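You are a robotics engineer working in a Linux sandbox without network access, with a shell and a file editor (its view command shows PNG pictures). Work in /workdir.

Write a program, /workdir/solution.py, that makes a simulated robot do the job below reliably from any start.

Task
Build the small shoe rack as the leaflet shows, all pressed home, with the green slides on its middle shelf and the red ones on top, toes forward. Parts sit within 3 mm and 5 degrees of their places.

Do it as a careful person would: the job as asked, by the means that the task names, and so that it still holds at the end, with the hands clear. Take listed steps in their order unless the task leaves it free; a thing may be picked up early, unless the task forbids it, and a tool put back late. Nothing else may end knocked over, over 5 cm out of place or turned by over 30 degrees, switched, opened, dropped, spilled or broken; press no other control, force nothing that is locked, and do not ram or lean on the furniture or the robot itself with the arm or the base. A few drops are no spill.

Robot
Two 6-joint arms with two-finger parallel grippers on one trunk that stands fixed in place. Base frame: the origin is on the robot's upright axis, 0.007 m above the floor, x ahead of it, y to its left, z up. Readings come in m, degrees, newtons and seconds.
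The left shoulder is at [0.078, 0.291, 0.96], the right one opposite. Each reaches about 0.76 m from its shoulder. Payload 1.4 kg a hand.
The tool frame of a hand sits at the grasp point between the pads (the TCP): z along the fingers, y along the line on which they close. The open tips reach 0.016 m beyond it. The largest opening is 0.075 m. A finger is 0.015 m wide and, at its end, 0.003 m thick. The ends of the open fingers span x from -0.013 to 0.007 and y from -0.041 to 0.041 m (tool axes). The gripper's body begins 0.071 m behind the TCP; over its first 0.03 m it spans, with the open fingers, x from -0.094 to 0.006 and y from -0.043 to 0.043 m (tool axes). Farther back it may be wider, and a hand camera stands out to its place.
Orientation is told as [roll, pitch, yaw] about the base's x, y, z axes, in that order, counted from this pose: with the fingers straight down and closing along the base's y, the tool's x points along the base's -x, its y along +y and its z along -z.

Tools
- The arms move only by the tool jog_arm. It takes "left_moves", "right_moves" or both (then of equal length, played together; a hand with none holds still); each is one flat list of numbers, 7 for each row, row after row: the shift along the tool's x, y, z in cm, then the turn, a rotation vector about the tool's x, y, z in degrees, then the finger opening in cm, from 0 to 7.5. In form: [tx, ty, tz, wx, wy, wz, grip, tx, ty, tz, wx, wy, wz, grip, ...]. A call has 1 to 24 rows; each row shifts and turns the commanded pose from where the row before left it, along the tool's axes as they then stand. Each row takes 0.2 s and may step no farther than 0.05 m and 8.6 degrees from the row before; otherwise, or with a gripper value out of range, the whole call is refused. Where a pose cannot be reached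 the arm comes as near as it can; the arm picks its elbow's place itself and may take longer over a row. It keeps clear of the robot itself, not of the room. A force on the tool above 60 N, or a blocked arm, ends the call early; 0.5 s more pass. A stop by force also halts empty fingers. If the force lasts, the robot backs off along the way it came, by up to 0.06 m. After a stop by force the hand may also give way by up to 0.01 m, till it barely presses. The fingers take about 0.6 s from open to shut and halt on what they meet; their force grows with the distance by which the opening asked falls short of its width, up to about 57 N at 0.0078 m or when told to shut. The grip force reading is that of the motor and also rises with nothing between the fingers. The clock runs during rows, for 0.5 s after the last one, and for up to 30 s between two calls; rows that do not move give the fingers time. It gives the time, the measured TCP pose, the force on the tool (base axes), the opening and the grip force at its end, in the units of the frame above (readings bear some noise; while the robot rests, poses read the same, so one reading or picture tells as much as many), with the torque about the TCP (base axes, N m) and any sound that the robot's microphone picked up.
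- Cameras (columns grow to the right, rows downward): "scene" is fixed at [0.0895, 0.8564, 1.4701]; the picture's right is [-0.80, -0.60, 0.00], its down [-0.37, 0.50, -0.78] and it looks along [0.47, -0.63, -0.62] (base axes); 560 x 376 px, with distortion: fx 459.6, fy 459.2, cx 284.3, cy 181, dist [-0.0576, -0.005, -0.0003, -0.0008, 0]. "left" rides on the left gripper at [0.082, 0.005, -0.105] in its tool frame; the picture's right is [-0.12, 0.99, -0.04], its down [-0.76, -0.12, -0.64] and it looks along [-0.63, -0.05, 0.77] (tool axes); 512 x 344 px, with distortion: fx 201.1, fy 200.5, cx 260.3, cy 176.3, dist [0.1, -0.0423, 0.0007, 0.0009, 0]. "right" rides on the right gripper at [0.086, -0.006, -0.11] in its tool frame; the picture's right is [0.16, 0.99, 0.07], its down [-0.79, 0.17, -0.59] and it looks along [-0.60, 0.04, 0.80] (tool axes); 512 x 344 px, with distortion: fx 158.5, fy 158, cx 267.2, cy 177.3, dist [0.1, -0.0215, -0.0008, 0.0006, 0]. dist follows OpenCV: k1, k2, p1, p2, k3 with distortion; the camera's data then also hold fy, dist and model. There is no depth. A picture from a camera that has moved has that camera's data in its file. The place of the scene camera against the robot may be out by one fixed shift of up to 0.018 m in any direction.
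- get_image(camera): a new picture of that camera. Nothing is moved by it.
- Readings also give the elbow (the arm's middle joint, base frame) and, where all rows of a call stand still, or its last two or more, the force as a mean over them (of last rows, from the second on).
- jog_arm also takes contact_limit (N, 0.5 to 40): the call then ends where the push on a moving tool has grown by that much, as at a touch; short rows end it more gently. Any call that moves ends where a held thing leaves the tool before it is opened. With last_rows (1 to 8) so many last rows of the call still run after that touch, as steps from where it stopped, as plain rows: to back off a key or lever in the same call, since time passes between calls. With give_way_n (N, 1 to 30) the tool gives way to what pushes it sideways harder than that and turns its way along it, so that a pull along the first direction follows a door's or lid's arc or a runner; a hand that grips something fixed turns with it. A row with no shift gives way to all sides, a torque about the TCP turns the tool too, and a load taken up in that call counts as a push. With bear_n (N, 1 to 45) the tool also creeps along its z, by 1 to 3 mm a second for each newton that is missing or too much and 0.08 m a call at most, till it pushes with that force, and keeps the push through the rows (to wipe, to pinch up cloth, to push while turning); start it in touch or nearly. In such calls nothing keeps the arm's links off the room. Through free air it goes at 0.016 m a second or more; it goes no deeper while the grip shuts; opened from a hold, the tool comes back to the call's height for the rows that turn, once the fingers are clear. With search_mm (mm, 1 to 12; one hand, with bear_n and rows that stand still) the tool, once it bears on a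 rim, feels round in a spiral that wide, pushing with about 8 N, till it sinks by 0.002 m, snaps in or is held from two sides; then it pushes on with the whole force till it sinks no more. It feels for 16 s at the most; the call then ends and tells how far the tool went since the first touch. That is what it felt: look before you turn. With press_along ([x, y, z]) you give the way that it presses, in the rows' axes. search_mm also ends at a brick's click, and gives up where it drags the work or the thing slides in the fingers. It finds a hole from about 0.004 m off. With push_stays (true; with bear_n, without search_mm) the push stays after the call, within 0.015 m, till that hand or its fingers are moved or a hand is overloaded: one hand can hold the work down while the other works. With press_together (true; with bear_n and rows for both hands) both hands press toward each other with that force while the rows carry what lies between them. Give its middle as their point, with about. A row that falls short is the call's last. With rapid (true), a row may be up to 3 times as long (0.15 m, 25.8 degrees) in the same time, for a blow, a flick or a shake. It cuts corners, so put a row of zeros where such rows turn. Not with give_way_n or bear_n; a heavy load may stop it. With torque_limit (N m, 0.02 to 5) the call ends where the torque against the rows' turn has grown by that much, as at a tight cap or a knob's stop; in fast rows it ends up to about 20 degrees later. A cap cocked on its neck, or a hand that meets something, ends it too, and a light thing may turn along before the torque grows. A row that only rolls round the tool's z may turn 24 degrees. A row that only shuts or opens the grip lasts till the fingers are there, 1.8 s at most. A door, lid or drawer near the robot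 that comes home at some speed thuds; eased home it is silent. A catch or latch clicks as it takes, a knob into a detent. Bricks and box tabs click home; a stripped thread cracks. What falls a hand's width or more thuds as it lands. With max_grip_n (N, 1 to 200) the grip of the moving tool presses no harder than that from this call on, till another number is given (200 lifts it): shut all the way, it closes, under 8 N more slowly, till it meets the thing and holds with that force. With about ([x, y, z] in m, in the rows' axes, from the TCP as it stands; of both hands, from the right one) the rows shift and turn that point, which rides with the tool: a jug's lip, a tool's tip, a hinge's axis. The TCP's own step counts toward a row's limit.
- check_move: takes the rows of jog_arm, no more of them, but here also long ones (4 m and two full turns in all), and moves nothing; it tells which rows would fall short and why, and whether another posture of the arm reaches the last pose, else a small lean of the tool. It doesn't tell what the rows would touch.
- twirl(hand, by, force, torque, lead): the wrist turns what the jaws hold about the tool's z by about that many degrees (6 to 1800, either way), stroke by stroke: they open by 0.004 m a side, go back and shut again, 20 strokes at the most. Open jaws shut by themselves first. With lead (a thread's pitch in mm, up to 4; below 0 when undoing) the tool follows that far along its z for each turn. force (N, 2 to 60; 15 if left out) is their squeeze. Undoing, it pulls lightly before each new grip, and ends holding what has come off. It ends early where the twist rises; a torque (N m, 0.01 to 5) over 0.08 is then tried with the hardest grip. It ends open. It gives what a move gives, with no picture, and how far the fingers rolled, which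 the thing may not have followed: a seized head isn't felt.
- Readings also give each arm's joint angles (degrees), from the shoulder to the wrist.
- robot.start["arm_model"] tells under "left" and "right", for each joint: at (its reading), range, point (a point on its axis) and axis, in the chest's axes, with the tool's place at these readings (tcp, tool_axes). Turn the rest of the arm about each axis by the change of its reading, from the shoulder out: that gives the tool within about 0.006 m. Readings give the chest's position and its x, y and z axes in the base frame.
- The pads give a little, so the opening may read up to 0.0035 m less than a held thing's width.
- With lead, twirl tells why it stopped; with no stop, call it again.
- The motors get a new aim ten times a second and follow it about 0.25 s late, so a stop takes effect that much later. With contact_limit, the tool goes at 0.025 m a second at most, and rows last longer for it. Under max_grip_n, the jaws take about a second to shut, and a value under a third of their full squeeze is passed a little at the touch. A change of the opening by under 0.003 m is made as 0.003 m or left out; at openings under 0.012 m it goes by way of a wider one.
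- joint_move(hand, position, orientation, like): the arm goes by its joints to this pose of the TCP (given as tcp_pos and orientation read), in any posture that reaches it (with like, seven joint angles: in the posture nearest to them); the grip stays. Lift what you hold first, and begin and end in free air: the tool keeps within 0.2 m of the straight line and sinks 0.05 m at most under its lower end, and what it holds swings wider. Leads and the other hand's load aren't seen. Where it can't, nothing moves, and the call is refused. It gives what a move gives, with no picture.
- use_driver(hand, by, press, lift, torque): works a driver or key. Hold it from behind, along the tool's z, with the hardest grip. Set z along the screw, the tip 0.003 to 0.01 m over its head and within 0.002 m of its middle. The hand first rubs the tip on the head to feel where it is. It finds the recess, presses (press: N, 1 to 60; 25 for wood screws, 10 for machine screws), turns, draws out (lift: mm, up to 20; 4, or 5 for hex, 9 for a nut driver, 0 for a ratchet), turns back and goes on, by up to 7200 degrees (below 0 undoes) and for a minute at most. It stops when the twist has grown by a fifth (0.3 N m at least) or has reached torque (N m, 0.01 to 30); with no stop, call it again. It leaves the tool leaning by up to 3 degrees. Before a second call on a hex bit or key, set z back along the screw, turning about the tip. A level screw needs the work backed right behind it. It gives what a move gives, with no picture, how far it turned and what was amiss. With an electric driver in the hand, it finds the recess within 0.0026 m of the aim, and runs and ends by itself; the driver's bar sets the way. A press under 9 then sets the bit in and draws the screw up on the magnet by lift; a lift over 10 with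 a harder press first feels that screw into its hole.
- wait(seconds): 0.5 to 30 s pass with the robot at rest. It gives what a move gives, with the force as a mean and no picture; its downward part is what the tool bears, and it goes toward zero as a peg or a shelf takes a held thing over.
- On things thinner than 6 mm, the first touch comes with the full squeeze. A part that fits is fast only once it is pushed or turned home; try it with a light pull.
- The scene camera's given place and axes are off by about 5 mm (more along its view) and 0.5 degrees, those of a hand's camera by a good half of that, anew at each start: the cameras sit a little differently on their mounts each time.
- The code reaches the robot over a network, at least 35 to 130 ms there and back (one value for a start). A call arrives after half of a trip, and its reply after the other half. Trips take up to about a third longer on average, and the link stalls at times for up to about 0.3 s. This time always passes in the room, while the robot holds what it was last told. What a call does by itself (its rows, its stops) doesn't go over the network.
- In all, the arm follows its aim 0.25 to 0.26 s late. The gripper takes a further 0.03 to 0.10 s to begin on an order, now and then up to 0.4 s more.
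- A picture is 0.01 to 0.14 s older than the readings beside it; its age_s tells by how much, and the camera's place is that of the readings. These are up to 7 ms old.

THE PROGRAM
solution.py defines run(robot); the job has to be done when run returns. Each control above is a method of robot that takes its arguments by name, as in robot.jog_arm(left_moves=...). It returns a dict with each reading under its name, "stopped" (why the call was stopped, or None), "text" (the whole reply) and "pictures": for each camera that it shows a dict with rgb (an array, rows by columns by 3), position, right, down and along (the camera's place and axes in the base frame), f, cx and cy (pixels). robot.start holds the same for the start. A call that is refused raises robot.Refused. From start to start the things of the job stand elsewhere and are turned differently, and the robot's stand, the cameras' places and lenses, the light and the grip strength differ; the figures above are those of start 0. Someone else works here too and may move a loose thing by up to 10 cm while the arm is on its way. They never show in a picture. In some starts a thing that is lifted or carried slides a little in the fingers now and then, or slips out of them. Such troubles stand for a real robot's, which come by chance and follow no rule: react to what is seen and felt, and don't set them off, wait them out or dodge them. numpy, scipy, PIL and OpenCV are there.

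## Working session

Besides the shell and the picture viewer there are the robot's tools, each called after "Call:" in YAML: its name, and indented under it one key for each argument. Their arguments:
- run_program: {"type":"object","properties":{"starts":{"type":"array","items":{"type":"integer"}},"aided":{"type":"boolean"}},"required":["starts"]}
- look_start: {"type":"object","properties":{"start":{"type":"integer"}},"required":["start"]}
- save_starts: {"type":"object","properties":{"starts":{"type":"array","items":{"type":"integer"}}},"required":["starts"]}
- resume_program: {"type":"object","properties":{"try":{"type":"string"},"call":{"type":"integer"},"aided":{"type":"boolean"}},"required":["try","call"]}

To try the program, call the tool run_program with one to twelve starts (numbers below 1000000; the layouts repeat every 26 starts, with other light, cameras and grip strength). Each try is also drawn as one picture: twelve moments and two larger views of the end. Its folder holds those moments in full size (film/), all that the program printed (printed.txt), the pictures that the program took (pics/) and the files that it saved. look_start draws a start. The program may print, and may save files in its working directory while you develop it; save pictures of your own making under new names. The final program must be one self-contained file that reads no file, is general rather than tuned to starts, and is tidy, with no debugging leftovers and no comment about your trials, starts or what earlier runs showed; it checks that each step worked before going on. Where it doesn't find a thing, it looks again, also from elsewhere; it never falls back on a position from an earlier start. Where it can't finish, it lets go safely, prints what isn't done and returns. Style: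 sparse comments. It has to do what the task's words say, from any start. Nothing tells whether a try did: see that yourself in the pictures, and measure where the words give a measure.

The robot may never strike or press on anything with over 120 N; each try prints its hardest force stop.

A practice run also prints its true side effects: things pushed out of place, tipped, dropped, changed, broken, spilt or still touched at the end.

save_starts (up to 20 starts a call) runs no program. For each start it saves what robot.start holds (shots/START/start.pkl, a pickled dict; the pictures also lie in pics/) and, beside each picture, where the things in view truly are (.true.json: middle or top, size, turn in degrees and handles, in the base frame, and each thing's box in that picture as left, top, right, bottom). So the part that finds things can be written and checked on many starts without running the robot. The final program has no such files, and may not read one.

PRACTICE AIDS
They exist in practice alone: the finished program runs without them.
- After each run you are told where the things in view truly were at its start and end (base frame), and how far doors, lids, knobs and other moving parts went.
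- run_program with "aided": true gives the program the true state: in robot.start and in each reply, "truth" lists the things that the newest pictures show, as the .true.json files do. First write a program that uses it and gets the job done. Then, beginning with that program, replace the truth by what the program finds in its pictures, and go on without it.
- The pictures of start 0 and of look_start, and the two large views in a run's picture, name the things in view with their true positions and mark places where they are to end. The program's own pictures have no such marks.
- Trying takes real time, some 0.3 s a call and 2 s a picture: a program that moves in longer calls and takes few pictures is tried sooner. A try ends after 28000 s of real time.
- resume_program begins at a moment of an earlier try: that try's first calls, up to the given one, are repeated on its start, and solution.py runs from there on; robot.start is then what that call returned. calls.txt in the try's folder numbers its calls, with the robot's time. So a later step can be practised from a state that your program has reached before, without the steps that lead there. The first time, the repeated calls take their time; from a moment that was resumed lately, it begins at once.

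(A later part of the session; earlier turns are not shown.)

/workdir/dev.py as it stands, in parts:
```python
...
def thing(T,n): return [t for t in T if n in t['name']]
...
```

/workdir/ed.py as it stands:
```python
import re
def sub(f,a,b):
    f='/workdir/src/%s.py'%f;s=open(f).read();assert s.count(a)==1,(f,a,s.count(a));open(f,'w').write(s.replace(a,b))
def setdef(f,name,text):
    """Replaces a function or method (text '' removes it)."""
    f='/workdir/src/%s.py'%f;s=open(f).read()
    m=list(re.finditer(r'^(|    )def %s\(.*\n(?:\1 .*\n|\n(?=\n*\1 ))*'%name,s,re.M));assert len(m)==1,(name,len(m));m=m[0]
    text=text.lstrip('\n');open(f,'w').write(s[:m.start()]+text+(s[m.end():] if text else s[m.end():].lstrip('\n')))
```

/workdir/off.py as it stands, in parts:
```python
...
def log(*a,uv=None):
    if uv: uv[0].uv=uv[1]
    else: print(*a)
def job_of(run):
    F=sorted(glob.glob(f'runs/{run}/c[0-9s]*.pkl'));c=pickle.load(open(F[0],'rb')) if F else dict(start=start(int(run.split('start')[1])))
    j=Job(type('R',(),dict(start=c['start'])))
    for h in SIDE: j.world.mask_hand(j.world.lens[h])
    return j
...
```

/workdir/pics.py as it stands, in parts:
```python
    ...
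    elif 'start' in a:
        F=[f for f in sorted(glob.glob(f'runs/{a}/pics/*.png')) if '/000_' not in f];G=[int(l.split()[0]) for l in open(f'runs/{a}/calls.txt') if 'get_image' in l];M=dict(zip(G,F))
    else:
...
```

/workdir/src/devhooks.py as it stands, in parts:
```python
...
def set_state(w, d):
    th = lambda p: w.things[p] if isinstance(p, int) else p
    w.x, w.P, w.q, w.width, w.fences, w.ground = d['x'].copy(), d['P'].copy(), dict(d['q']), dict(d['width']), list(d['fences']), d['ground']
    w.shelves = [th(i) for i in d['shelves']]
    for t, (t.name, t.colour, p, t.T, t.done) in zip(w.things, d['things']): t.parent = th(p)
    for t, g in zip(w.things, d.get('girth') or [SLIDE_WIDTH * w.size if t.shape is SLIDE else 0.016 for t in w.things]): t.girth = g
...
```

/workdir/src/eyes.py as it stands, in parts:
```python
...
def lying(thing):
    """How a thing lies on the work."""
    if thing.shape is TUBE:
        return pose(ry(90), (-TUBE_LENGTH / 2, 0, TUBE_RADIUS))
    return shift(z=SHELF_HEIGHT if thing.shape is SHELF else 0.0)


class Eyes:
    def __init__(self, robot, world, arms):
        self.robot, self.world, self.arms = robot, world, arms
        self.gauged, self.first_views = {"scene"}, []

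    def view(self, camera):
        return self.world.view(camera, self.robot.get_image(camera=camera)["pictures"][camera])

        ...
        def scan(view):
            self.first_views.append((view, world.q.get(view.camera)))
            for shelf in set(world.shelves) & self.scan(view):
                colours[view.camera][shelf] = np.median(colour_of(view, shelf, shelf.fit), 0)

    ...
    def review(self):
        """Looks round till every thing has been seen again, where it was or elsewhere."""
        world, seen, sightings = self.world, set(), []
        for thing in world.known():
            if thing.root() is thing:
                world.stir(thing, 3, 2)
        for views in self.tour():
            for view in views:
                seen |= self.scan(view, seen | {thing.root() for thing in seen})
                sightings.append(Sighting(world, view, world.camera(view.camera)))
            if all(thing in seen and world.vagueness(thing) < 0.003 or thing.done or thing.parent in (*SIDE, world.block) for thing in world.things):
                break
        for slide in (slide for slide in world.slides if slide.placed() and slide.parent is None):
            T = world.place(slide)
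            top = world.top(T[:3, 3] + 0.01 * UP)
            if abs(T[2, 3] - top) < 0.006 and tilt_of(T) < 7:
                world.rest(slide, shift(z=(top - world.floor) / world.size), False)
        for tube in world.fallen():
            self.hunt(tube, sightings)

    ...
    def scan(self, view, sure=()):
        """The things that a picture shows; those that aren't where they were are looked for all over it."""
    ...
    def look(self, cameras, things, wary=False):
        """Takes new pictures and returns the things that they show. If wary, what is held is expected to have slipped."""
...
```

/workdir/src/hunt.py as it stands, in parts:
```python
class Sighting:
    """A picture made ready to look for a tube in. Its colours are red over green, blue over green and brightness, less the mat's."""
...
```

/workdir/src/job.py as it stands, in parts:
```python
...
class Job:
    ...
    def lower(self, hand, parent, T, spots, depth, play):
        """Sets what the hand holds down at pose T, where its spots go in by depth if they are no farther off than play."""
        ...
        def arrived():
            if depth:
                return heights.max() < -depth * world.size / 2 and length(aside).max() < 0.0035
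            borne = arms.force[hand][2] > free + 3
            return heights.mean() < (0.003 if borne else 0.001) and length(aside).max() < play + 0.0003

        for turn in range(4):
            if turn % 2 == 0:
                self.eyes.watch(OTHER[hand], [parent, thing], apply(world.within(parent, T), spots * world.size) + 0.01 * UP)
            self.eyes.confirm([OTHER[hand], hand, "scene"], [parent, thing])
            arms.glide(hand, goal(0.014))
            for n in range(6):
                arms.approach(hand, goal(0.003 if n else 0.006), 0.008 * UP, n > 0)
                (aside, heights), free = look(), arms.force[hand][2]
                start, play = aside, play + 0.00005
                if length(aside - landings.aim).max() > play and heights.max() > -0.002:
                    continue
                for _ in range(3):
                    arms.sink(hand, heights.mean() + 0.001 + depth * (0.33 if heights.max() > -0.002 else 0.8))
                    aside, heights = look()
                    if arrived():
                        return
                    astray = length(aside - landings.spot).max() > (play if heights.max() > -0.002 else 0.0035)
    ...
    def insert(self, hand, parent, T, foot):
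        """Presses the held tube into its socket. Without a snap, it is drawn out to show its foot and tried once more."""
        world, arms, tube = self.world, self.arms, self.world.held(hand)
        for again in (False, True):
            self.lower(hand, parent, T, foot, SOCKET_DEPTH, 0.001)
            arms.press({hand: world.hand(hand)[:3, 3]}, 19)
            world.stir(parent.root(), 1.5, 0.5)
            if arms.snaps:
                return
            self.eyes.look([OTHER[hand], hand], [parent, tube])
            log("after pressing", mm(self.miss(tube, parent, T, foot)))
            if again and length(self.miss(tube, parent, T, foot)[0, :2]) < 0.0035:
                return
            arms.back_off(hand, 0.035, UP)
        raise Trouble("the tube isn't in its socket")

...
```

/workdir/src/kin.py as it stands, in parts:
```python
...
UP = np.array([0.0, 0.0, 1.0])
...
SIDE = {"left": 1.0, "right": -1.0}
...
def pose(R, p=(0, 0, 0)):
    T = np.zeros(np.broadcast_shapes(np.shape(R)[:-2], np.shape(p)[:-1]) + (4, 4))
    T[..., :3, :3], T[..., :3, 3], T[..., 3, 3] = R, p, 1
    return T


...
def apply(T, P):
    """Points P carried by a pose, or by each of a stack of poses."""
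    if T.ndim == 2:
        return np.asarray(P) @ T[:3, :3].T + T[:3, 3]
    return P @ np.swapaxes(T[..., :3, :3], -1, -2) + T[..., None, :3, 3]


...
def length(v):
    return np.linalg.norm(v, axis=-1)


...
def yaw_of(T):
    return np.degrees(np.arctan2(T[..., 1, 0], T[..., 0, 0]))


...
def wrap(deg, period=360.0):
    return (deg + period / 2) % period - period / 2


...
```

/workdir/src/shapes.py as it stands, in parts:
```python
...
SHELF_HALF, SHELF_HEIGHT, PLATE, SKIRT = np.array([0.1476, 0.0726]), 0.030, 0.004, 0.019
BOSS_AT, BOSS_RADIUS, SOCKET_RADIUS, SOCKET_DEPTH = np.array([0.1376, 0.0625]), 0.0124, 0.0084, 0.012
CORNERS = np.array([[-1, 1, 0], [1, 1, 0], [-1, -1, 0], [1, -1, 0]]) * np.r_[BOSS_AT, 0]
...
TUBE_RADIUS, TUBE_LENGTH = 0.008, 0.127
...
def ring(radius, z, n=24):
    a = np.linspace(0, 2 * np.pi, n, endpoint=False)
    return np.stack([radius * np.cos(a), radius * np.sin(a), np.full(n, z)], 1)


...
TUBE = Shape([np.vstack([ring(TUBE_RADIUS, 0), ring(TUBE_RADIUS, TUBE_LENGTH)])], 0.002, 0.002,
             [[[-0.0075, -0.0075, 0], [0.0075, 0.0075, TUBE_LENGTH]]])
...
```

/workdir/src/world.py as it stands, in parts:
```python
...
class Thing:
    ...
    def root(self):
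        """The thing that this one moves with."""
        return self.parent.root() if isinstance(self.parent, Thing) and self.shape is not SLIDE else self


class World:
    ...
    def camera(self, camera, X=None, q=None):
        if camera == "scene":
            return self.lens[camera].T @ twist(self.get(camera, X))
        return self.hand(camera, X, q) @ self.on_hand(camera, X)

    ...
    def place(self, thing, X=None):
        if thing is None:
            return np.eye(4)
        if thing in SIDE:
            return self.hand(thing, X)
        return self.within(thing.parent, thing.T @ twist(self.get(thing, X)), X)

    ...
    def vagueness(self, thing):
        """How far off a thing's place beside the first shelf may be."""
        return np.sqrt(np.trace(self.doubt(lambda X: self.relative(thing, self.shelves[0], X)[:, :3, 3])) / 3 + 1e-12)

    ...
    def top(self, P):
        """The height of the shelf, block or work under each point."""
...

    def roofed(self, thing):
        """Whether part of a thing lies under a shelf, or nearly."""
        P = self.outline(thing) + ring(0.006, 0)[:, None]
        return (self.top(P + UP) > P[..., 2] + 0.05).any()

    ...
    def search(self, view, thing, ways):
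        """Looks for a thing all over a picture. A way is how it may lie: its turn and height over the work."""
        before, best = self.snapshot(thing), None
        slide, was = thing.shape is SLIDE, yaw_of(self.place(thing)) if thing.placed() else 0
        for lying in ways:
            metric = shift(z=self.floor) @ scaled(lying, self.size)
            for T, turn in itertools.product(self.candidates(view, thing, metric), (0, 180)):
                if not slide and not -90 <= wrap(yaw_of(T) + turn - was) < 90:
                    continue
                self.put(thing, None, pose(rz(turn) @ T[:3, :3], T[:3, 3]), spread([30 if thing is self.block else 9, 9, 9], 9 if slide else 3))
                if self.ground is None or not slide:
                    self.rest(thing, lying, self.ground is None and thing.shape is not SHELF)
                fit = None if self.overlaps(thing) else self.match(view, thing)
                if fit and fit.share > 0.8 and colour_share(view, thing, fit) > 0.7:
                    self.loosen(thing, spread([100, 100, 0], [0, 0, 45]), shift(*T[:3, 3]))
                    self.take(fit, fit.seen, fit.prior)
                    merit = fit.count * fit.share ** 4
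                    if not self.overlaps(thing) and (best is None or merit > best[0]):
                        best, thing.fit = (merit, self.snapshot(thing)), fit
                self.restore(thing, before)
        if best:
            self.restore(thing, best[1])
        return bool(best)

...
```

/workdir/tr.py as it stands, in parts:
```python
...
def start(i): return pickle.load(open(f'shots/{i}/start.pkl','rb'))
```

```bash
cd /workdir && cat > ps.py <<'E'
"""ps.py run t0 t1 [cams] : the program's pictures between two times"""
import sys,glob,cv2,numpy as np
d='runs/'+sys.argv[1];a,b=map(float,sys.argv[2:4]);cams=sys.argv[4] if len(sys.argv)>4 else 'left right scene';c=int(sys.argv[5]) if len(sys.argv)>5 else 5
G=[(int(l.split()[0]),float(l.split()[1])) for l in open(d+'/calls.txt') if 'get_image' in l]
F=[f for f in sorted(glob.glob(d+'/pics/*.png'),key=lambda f:int(f.split('/')[-1].split('_')[0])) if '/000_' not in f]
print(len(G),len(F));ims=[];W=1600//c
for (n,t),f in zip(G,F):
    cam=f.split('_')[-1][:-4]
    if a<=t<=b and cam in cams:
        im=cv2.imread(f);im=cv2.resize(im if cam=='scene' else im[::-1,::-1],(W,W*344//512),interpolation=cv2.INTER_AREA)
        cv2.putText(im,'%d %ds %s'%(n,t,cam[0]),(3,14),0,.5,(0,255,255),1);ims.append(im)
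ims+=[ims[0]*0]*(-len(ims)%c)
cv2.imwrite('v/a.png',np.vstack([np.hstack(ims[i:i+c]) for i in range(0,len(ims),c)]))
E
python ps.py 050_start219 218 282
```

```text
244 244
```

View /workdir/v/a.png

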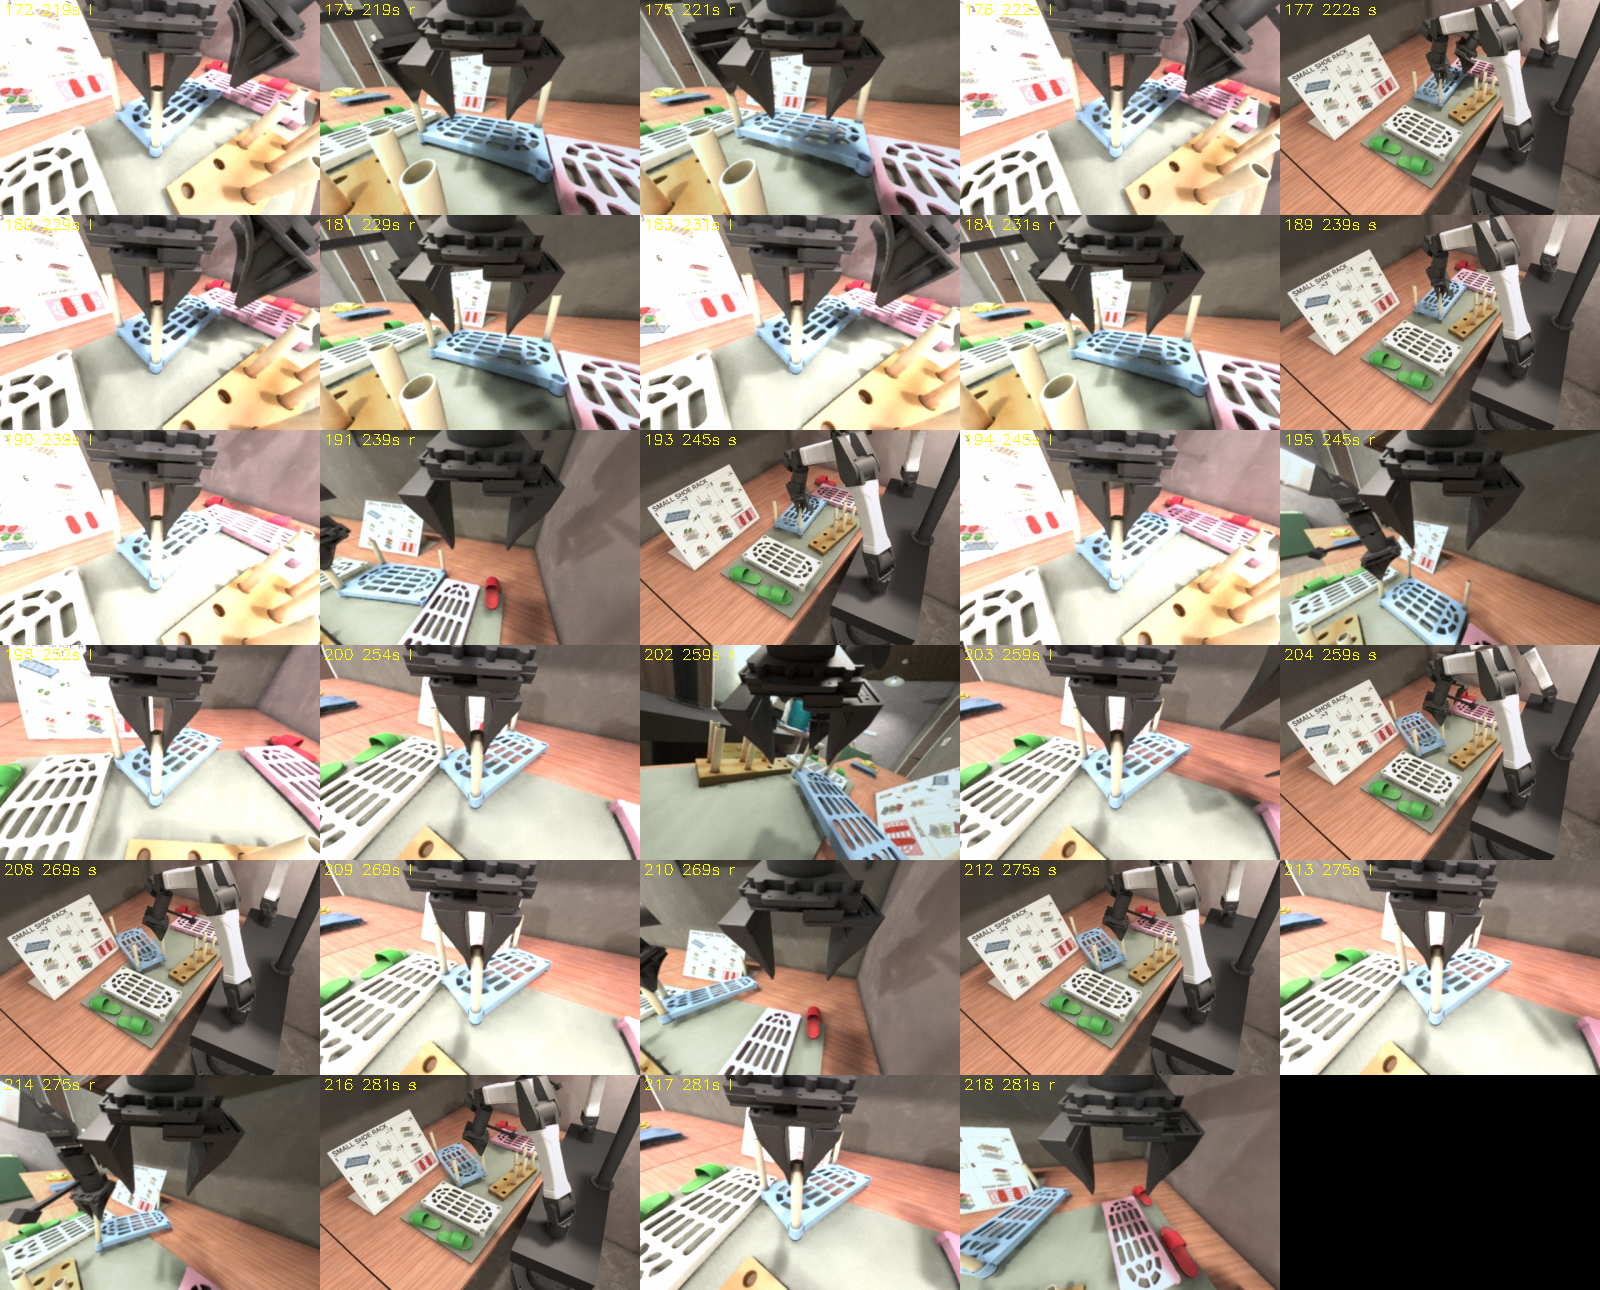

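```bash
cd /workdir && awk '$2>160 && $2<190 {printf "%s:%s:%s ", $1, int($2), substr($4,1,3)}' runs/050_start219/calls.txt; python ps.py 050_start219 168 216
```

```text
121:160:jog 122:162:jog 123:164:jog 124:164:get 125:167:jog 126:168:get 127:168:get 128:168:get 129:171:jog 130:174:jog 131:174:get 132:174:get 133:177:jog 134:177:get 135:177:get 136:179:jog 137:179:get 138:179:get 139:179:get 140:181:jog 141:184:jog 142:184:get 143:184:get 144:187:jog 145:187:get 146:187:get 244 244
```

View /workdir/v/a.png

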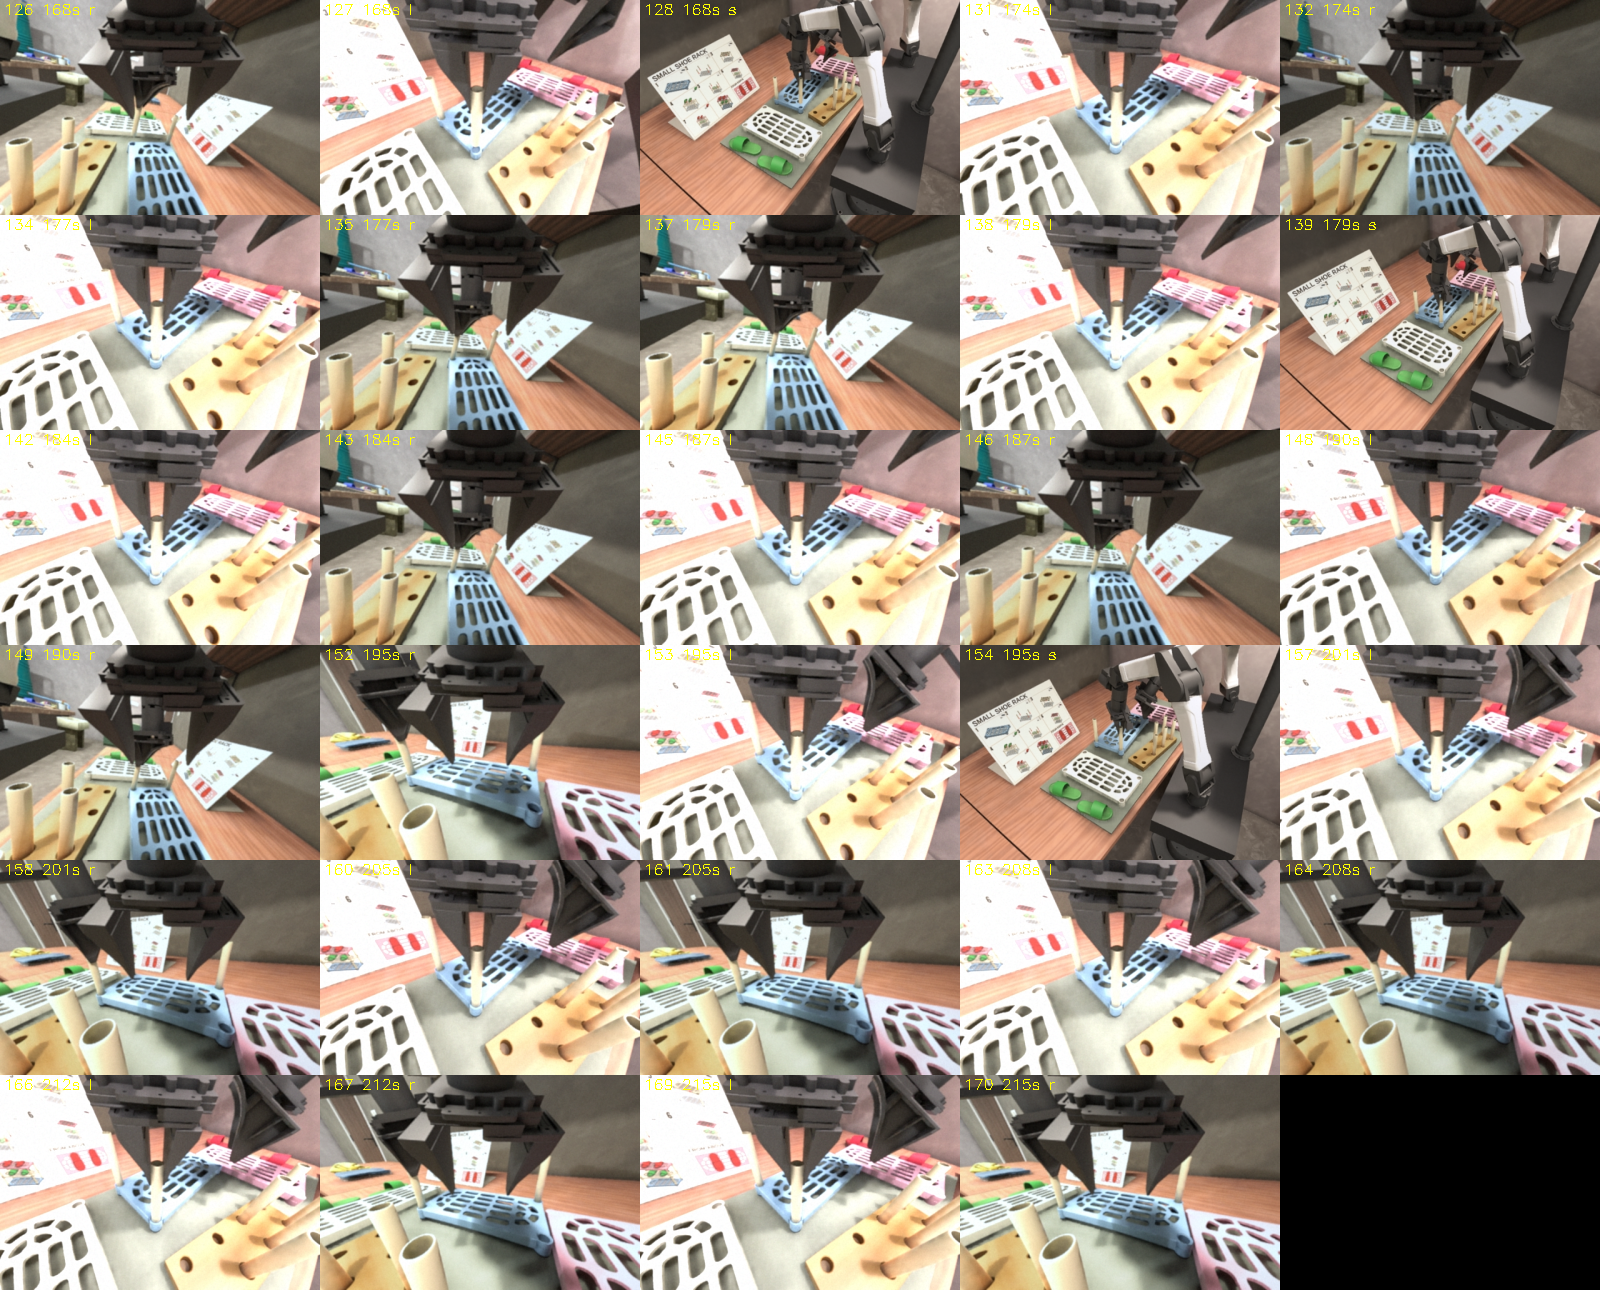

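```bash
cd /workdir && cp solution.py final_050.py && cat > solution.py <<'E'
def run(robot):
    print([l for l in robot.start["text"].split("\n") if "heard" in l or "left_contact" in l or "left_mean" in l])
E
awk '$2>1000 && $2<1130 {printf "%s:%s:%s ", $1, int($2), substr($4,1,1)}' runs/050_start223/calls.txt | cut -c1-1500
```

```text
767:1000:j 768:1001:j 769:1002:j 770:1002:g 771:1002:g 772:1002:g 773:1008:j 774:1008:g 775:1008:g 776:1011:j 777:1011:g 778:1011:g 779:1015:j 780:1015:g 781:1015:g 782:1015:g 783:1018:j 784:1019:j 785:1021:j 786:1022:j 787:1024:j 788:1024:g 789:1024:g 790:1024:g 791:1030:j 792:1032:j 793:1032:g 794:1033:g 795:1033:g 796:1037:j 797:1039:j 798:1039:g 799:1039:g 800:1039:g 801:1041:g 802:1041:g 803:1041:g 804:1044:j 805:1044:g 806:1044:g 807:1044:g 808:1045:g 809:1045:g 810:1045:g 811:1052:j 812:1056:j 813:1056:g 814:1056:g 815:1058:j 816:1059:j 817:1061:j 818:1061:g 819:1061:g 820:1062:g 821:1065:j 822:1068:j 823:1068:g 824:1068:g 825:1068:g 826:1072:j 827:1075:j 828:1075:g 829:1075:g 830:1075:g 831:1076:g 832:1076:g 833:1076:g 834:1080:j 835:1080:g 836:1080:g 837:1080:g 838:1081:g 839:1081:g 840:1081:g 841:1087:j 842:1092:j 843:1092:g 844:1092:g 845:1093:j 846:1095:j 847:1097:j 848:1097:g 849:1097:g 850:1097:g 851:1101:j 852:1103:j 853:1103:g 854:1104:g 855:1104:g 856:1108:j 857:1110:j 858:1110:g 859:1110:g 860:1110:g 861:1112:g 862:1112:g 863:1112:g 864:1115:j 865:1115:g 866:1115:g 867:1115:g 868:1116:g 869:1116:g 870:1116:g 871:1123:j 872:1127:j 873:1127:g 874:1127:g 875:1129:j 
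```

Call:
resume_program:
  try: "050_start219"
  call: 144

```text
start 219: the program ran to its end; ended at 188 s after 0 calls; force stops 0; side effects: kr tube4 is still touched; picture: runs/051_start219/film.png
truly, at the start (base frame, m): small blue shelf middle [0.473, 0.004, 0.766], turned -92.0 degrees; small green slide middle [0.37, 0.43, 0.776], turned -173.0 degrees; small green slide middle [0.514, 0.412, 0.776], turned 6.0 degrees; small red slide middle [0.286, -0.363, 0.776], turned -8.0 degrees; small red slide middle [0.52, -0.381, 0.776], turned 3.0 degrees; small cream shelf middle [0.429, 0.285, 0.766], turned 175.0 degrees; small pink shelf middle [0.378, -0.234, 0.766], turned 180.0 degrees; short tube middle [0.298, -0.066, 0.82], turned -98.0 degrees; short tube middle [0.252, -0.054, 0.82], turned 123.0 degrees; short tube middle [0.315, 0.001, 0.82], turned 134.0 degrees; short tube middle [0.269, 0.013, 0.82], turned -48.0 degrees; short tube middle [0.332, 0.068, 0.82], turned 84.0 degrees; short tube middle [0.286, 0.08, 0.82], turned 126.0 degrees; short tube middle [0.349, 0.135, 0.82], turned -159.0 degrees; short tube middle [0.303, 0.147, 0.82], turned 28.0 degrees; tube block middle [0.301, 0.04, 0.764], turned 76.0 degrees
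truly, at the end (base frame, m): small blue shelf middle [0.48, 0.003, 0.768], turned -91.0 degrees; small green slide middle [0.37, 0.43, 0.776], turned -173.0 degrees; small green slide middle [0.514, 0.412, 0.776], turned 6.0 degrees; small red slide middle [0.52, -0.381, 0.776], turned 3.0 degrees; small cream shelf middle [0.429, 0.285, 0.766], turned 175.0 degrees; small pink shelf middle [0.378, -0.234, 0.766], turned 180.0 degrees; short tube middle [0.298, -0.066, 0.82], turned -98.0 degrees; short tube middle [0.252, -0.054, 0.82], turned 123.0 degrees; short tube middle [0.316, 0.001, 0.82], turned 134.0 degrees; short tube middle [0.27, 0.013, 0.82], turned -49.0 degrees; short tube middle [0.42, 0.139, 0.835], turned 54.0 degrees; short tube middle [0.287, 0.08, 0.82], turned 126.0 degrees; short tube middle [0.541, -0.135, 0.832], turned -174.0 degrees; short tube middle [0.544, 0.138, 0.834], turned 117.0 degrees; rack board middle [0.401, 0.024, 0.745], turned -96.0 degrees; tube block middle [0.302, 0.041, 0.764], turned 75.0 degrees
['left_contact_force: [0.4, 0.5, 0.6]', 'left_mean force: [-0.28, 0.23, 0.5]']
```

View /workdir/runs/050_start223/film.png

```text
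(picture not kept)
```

Call:
resume_program:
  try: "050_start219"
  call: 133

```text
start 219: the program ran to its end; ended at 177 s after 0 calls; force stops 0; side effects: kr tube4 is still touched; picture: runs/052_start219/film.png
truly, at the start (base frame, m): small blue shelf middle [0.473, 0.004, 0.766], turned -92.0 degrees; small green slide middle [0.37, 0.43, 0.776], turned -173.0 degrees; small green slide middle [0.514, 0.412, 0.776], turned 6.0 degrees; small red slide middle [0.286, -0.363, 0.776], turned -8.0 degrees; small red slide middle [0.52, -0.381, 0.776], turned 3.0 degrees; small cream shelf middle [0.429, 0.285, 0.766], turned 175.0 degrees; small pink shelf middle [0.378, -0.234, 0.766], turned 180.0 degrees; short tube middle [0.298, -0.066, 0.82], turned -98.0 degrees; short tube middle [0.252, -0.054, 0.82], turned 123.0 degrees; short tube middle [0.315, 0.001, 0.82], turned 134.0 degrees; short tube middle [0.269, 0.013, 0.82], turned -48.0 degrees; short tube middle [0.332, 0.068, 0.82], turned 84.0 degrees; short tube middle [0.286, 0.08, 0.82], turned 126.0 degrees; short tube middle [0.349, 0.135, 0.82], turned -159.0 degrees; short tube middle [0.303, 0.147, 0.82], turned 28.0 degrees; tube block middle [0.301, 0.04, 0.764], turned 76.0 degrees
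truly, at the end (base frame, m): small blue shelf middle [0.477, 0.002, 0.766], turned -92.0 degrees; small green slide middle [0.37, 0.43, 0.776], turned -173.0 degrees; small green slide middle [0.514, 0.412, 0.776], turned 6.0 degrees; small red slide middle [0.52, -0.381, 0.776], turned 3.0 degrees; small cream shelf middle [0.429, 0.285, 0.766], turned 175.0 degrees; small pink shelf middle [0.378, -0.234, 0.766], turned 180.0 degrees; short tube middle [0.298, -0.066, 0.82], turned -98.0 degrees; short tube middle [0.252, -0.054, 0.82], turned 123.0 degrees; short tube middle [0.316, 0.001, 0.82], turned 134.0 degrees; short tube middle [0.27, 0.013, 0.82], turned -49.0 degrees; short tube middle [0.419, 0.14, 0.832], turned 53.0 degrees; short tube middle [0.287, 0.08, 0.82], turned 126.0 degrees; short tube middle [0.535, -0.137, 0.832], turned -175.0 degrees; short tube middle [0.544, 0.136, 0.832], turned 116.0 degrees; rack board middle [0.401, 0.024, 0.745], turned -96.0 degrees; tube block middle [0.302, 0.041, 0.764], turned 75.0 degrees
['left_contact_force: [-1.0, 0.6, 20.8]', 'left_mean force: [-1.27, 0.24, 22.17]', 'heard: snap']
```

```bash
cd /workdir && python ps.py 050_start223 1018 1093 "left right" 5
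```

```text
517 517
```

View /workdir/v/a.png

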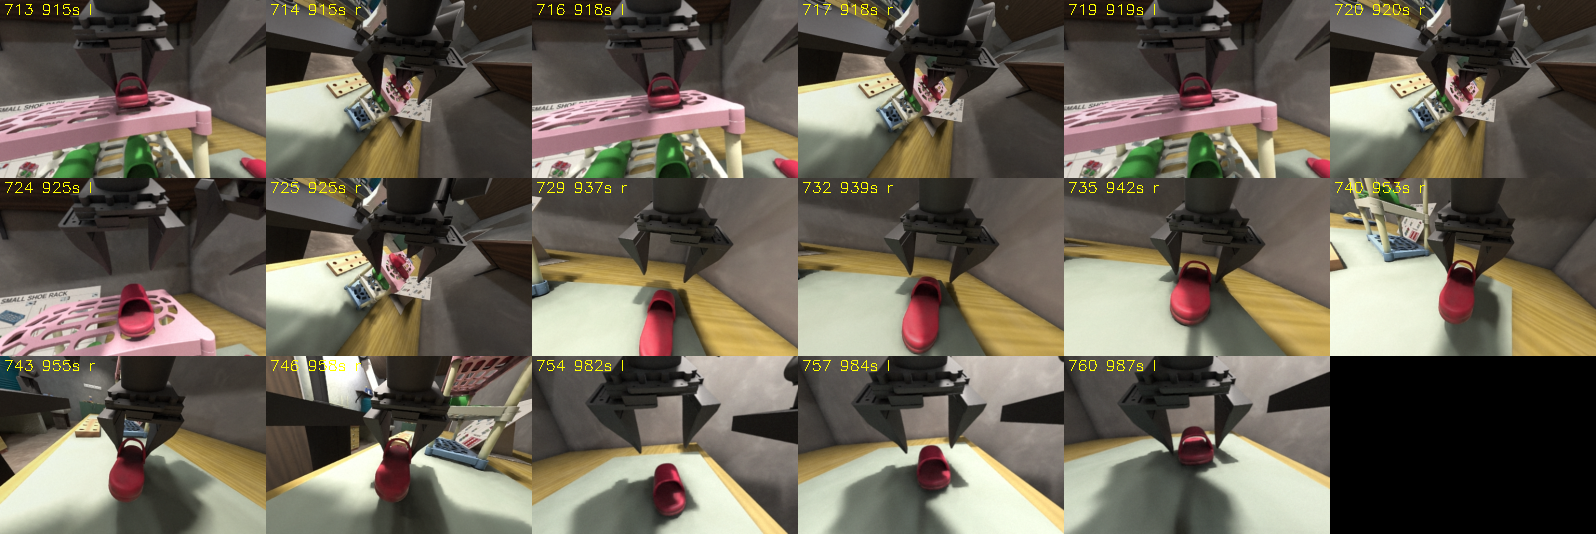

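```bash
cd /workdir && cp final_050.py solution.py && awk '$2>915 && $2<1002 {printf "%s:%s:%s ", $1, int($2), substr($4,1,3)}' runs/050_start223/calls.txt | sed 's/[0-9]*:[0-9]*:get //g'; python ps.py 050_start223 915 1002 "left right" 6
```

```text
712:915:jog 715:918:jog 718:919:jog 721:921:jog 722:922:jog 723:925:jog 727:932:jog 728:937:jog 731:939:jog 734:942:jog 737:945:jog 738:947:jog 739:953:jog 742:955:jog 745:958:jog 748:960:jog 749:961:jog 750:963:jog 751:965:jog 752:973:jog 753:982:jog 756:984:jog 759:986:jog 762:988:jog 763:991:jog 764:993:jog 765:998:jog 766:999:joi 767:1000:jog 768:1001:joi 517 517
```

View /workdir/v/a.png

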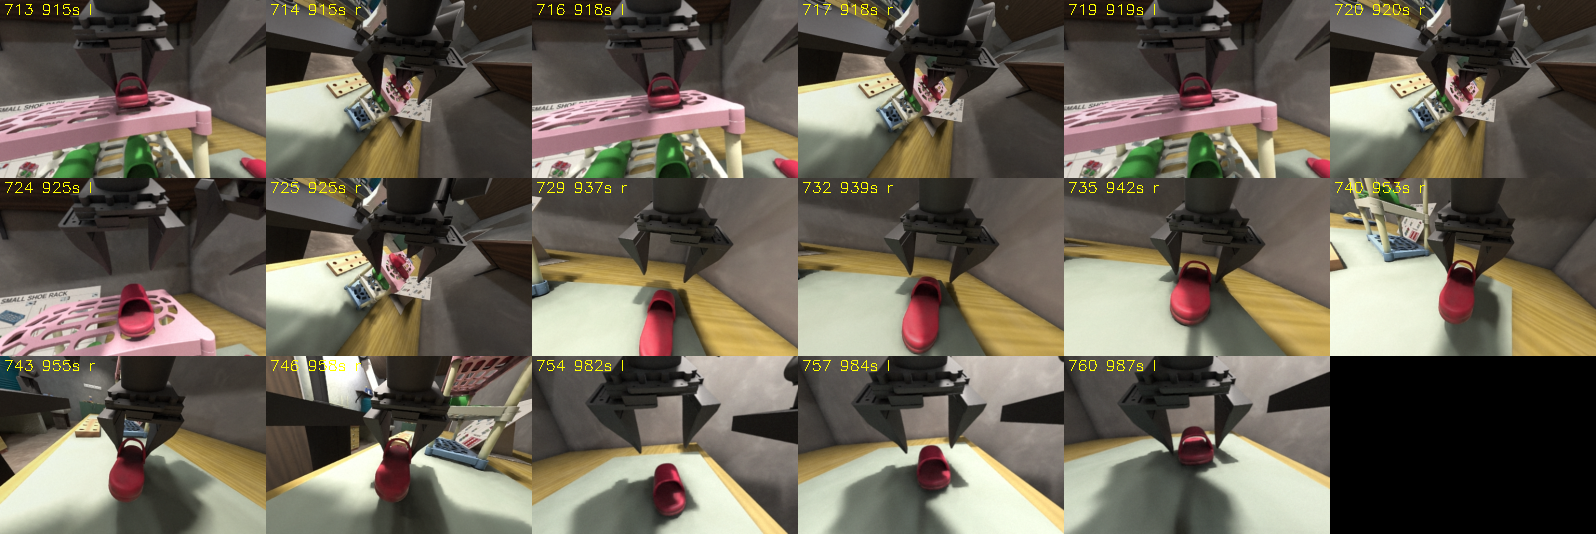

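```bash
cd /workdir && python - <<'E'
from ed import *
sub('job','''                return heights.max() < -depth * world.size / 2 and length(aside).max() < 0.0035
''','''                return arms.snaps or heights.max() < -depth * world.size / 2 and length(aside).max() < 0.0035
''')
sub('job','''                (aside, heights), free = look(), arms.force[hand][2]
''','''                if arms.snaps:
                    return
                (aside, heights), free = look(), arms.force[hand][2]
''')
sub('job','''            if thing.shape is TUBE:
                self.insert(hand, parent, T, spots)
            else:
                self.lower(hand, parent, T, spots, SOCKET_DEPTH, 0.0008)
''','''            try:
                if thing.shape is TUBE:
                    self.insert(hand, parent, T, spots)
                else:
                    self.lower(hand, parent, T, spots, SOCKET_DEPTH, 0.0008)
            except Trouble:
                if not arms.snaps:  # what has snapped in must be let go, or the hand would lift the rack
                    raise
''')
sub('world','''                if not slide and not -90 <= wrap(yaw_of(T) + turn - was) < 90:
                    continue
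''','''                if not (self.borne(T) if slide else -90 <= wrap(yaw_of(T) + turn - was) < 90):
                    continue
''')
sub('world','''    def roofed(self, thing):
''','''    def borne(self, T):
        """Whether there is something to lie on close under a pose."""
        return T[2, 3] - self.top(T[:3, 3] + ring(0.02, 0.01)).max() < 0.045

    def roofed(self, thing):
''')
sub('eyes','''                seen |= self.scan(view, seen | {thing.root() for thing in seen})
                sightings.append(Sighting(world, view, world.camera(view.camera)))
            if all(thing in seen and world.vagueness(thing) < 0.003 or thing.done or thing.parent in (*SIDE, world.block) for thing in world.things):
''','''                shown = self.scan(view, seen | {thing.root() for thing in seen})
                seen |= {thing for thing in shown if world.vagueness(thing) < 0.003}
                sightings.append(Sighting(world, view, world.camera(view.camera)))
            if all(thing in seen or thing.done or thing.parent in (*SIDE, world.block) for thing in world.things):
''')
sub('shapes','BOSS_AT, BOSS_RADIUS, SOCKET_RADIUS, SOCKET_DEPTH = np.array([0.1376, 0.0625]), 0.0124, 0.0084, 0.012','BOSS_AT, BOSS_RADIUS, SOCKET_DEPTH = np.array([0.1376, 0.0625]), 0.0124, 0.012')
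E
grep -n -A4 "^def ring" src/shapes.py; cat > t51.py <<'E'
from off import *
E=[]
for d in sorted(sum((glob.glob(f'runs/{r}_start*') for r in sys.argv[1:]),[])):
    run=d[5:];j=job_of(run);w=j.world;want=False;last=0;out=[]
    for l in open(d+'/log.txt'):
        if 'STEP' in l: tube='a tube' in l
        if ' view ' in l: last=int(l.split('view')[1].split()[0])
        if '> watch' in l and tube: want=True
        if want and '] seen' in l:
            want=False
            f=f'{d}/v{last:03d}.pkl'
            if not os.path.exists(f): continue
            D=pickle.load(open(f,'rb'));set_state(w,D['state']);t=next((t for t in w.tubes if t.parent in SIDE),None)
            C=[np.array(x['centre']) for x in D['truth'] or [] if x['name']=='short tube'];B=[x['centre'] for x in D['truth'] or [] if 'blue' in x['name']]
            if not t or not C or not B: continue
            m=apply(w.place(t),TUBE_LENGTH/2*w.size*UP)-apply(w.place(w.shelves[0]),-SHELF_HEIGHT/2*w.size*UP)+B[0]
            c=min(C,key=lambda c:length(c-m))
            if length(c-m)<.04: E.append((1000*(m-c)[2],run,last))
E.sort();print(len(E),np.percentile([e[0] for e in E],[1,10,50,90,99]).round(1));print([(round(e[0],1),)+e[1:] for e in E[:4]+E[-6:]])
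E
timeout 550 python t51.py 044 046 047 049
```

```text
18:def ring(radius, z, n=24):
19-    a = np.linspace(0, 2 * np.pi, n, endpoint=False)
20-    return np.stack([radius * np.cos(a), radius * np.sin(a), np.full(n, z)], 1)
21-
22-Traceback (most recent call last):
  File "/workdir/t51.py", line 7, in <module>
    if ' view ' in l: last=int(l.split('view')[1].split()[0])
                           ~~~^^^^^^^^^^^^^^^^^^^^^^^^^^^^^^^
ValueError: invalid literal for int() with base 10: 'of'
```

```bash
cd /workdir && df -h . | tail -1 && wc -l src/*.py && timeout 550 python mock.py 0 2>&1 | tail -5
```

```text
/dev/vda        252G   56G   26G  69% /
   253 src/arms.py
   170 src/cam.py
   104 src/devhooks.py
   254 src/eyes.py
   108 src/hunt.py
   362 src/job.py
   198 src/kin.py
   257 src/plan.py
   184 src/shapes.py
   510 src/world.py
  2400 total
0 r41 l29 r17 l11 r45 | l40 | l14 l25 | r53 (25N) l42 r35 l24 | | l14 r89 | r14 l56 | r32 l44 | | | 494s sim 55s cpu
```

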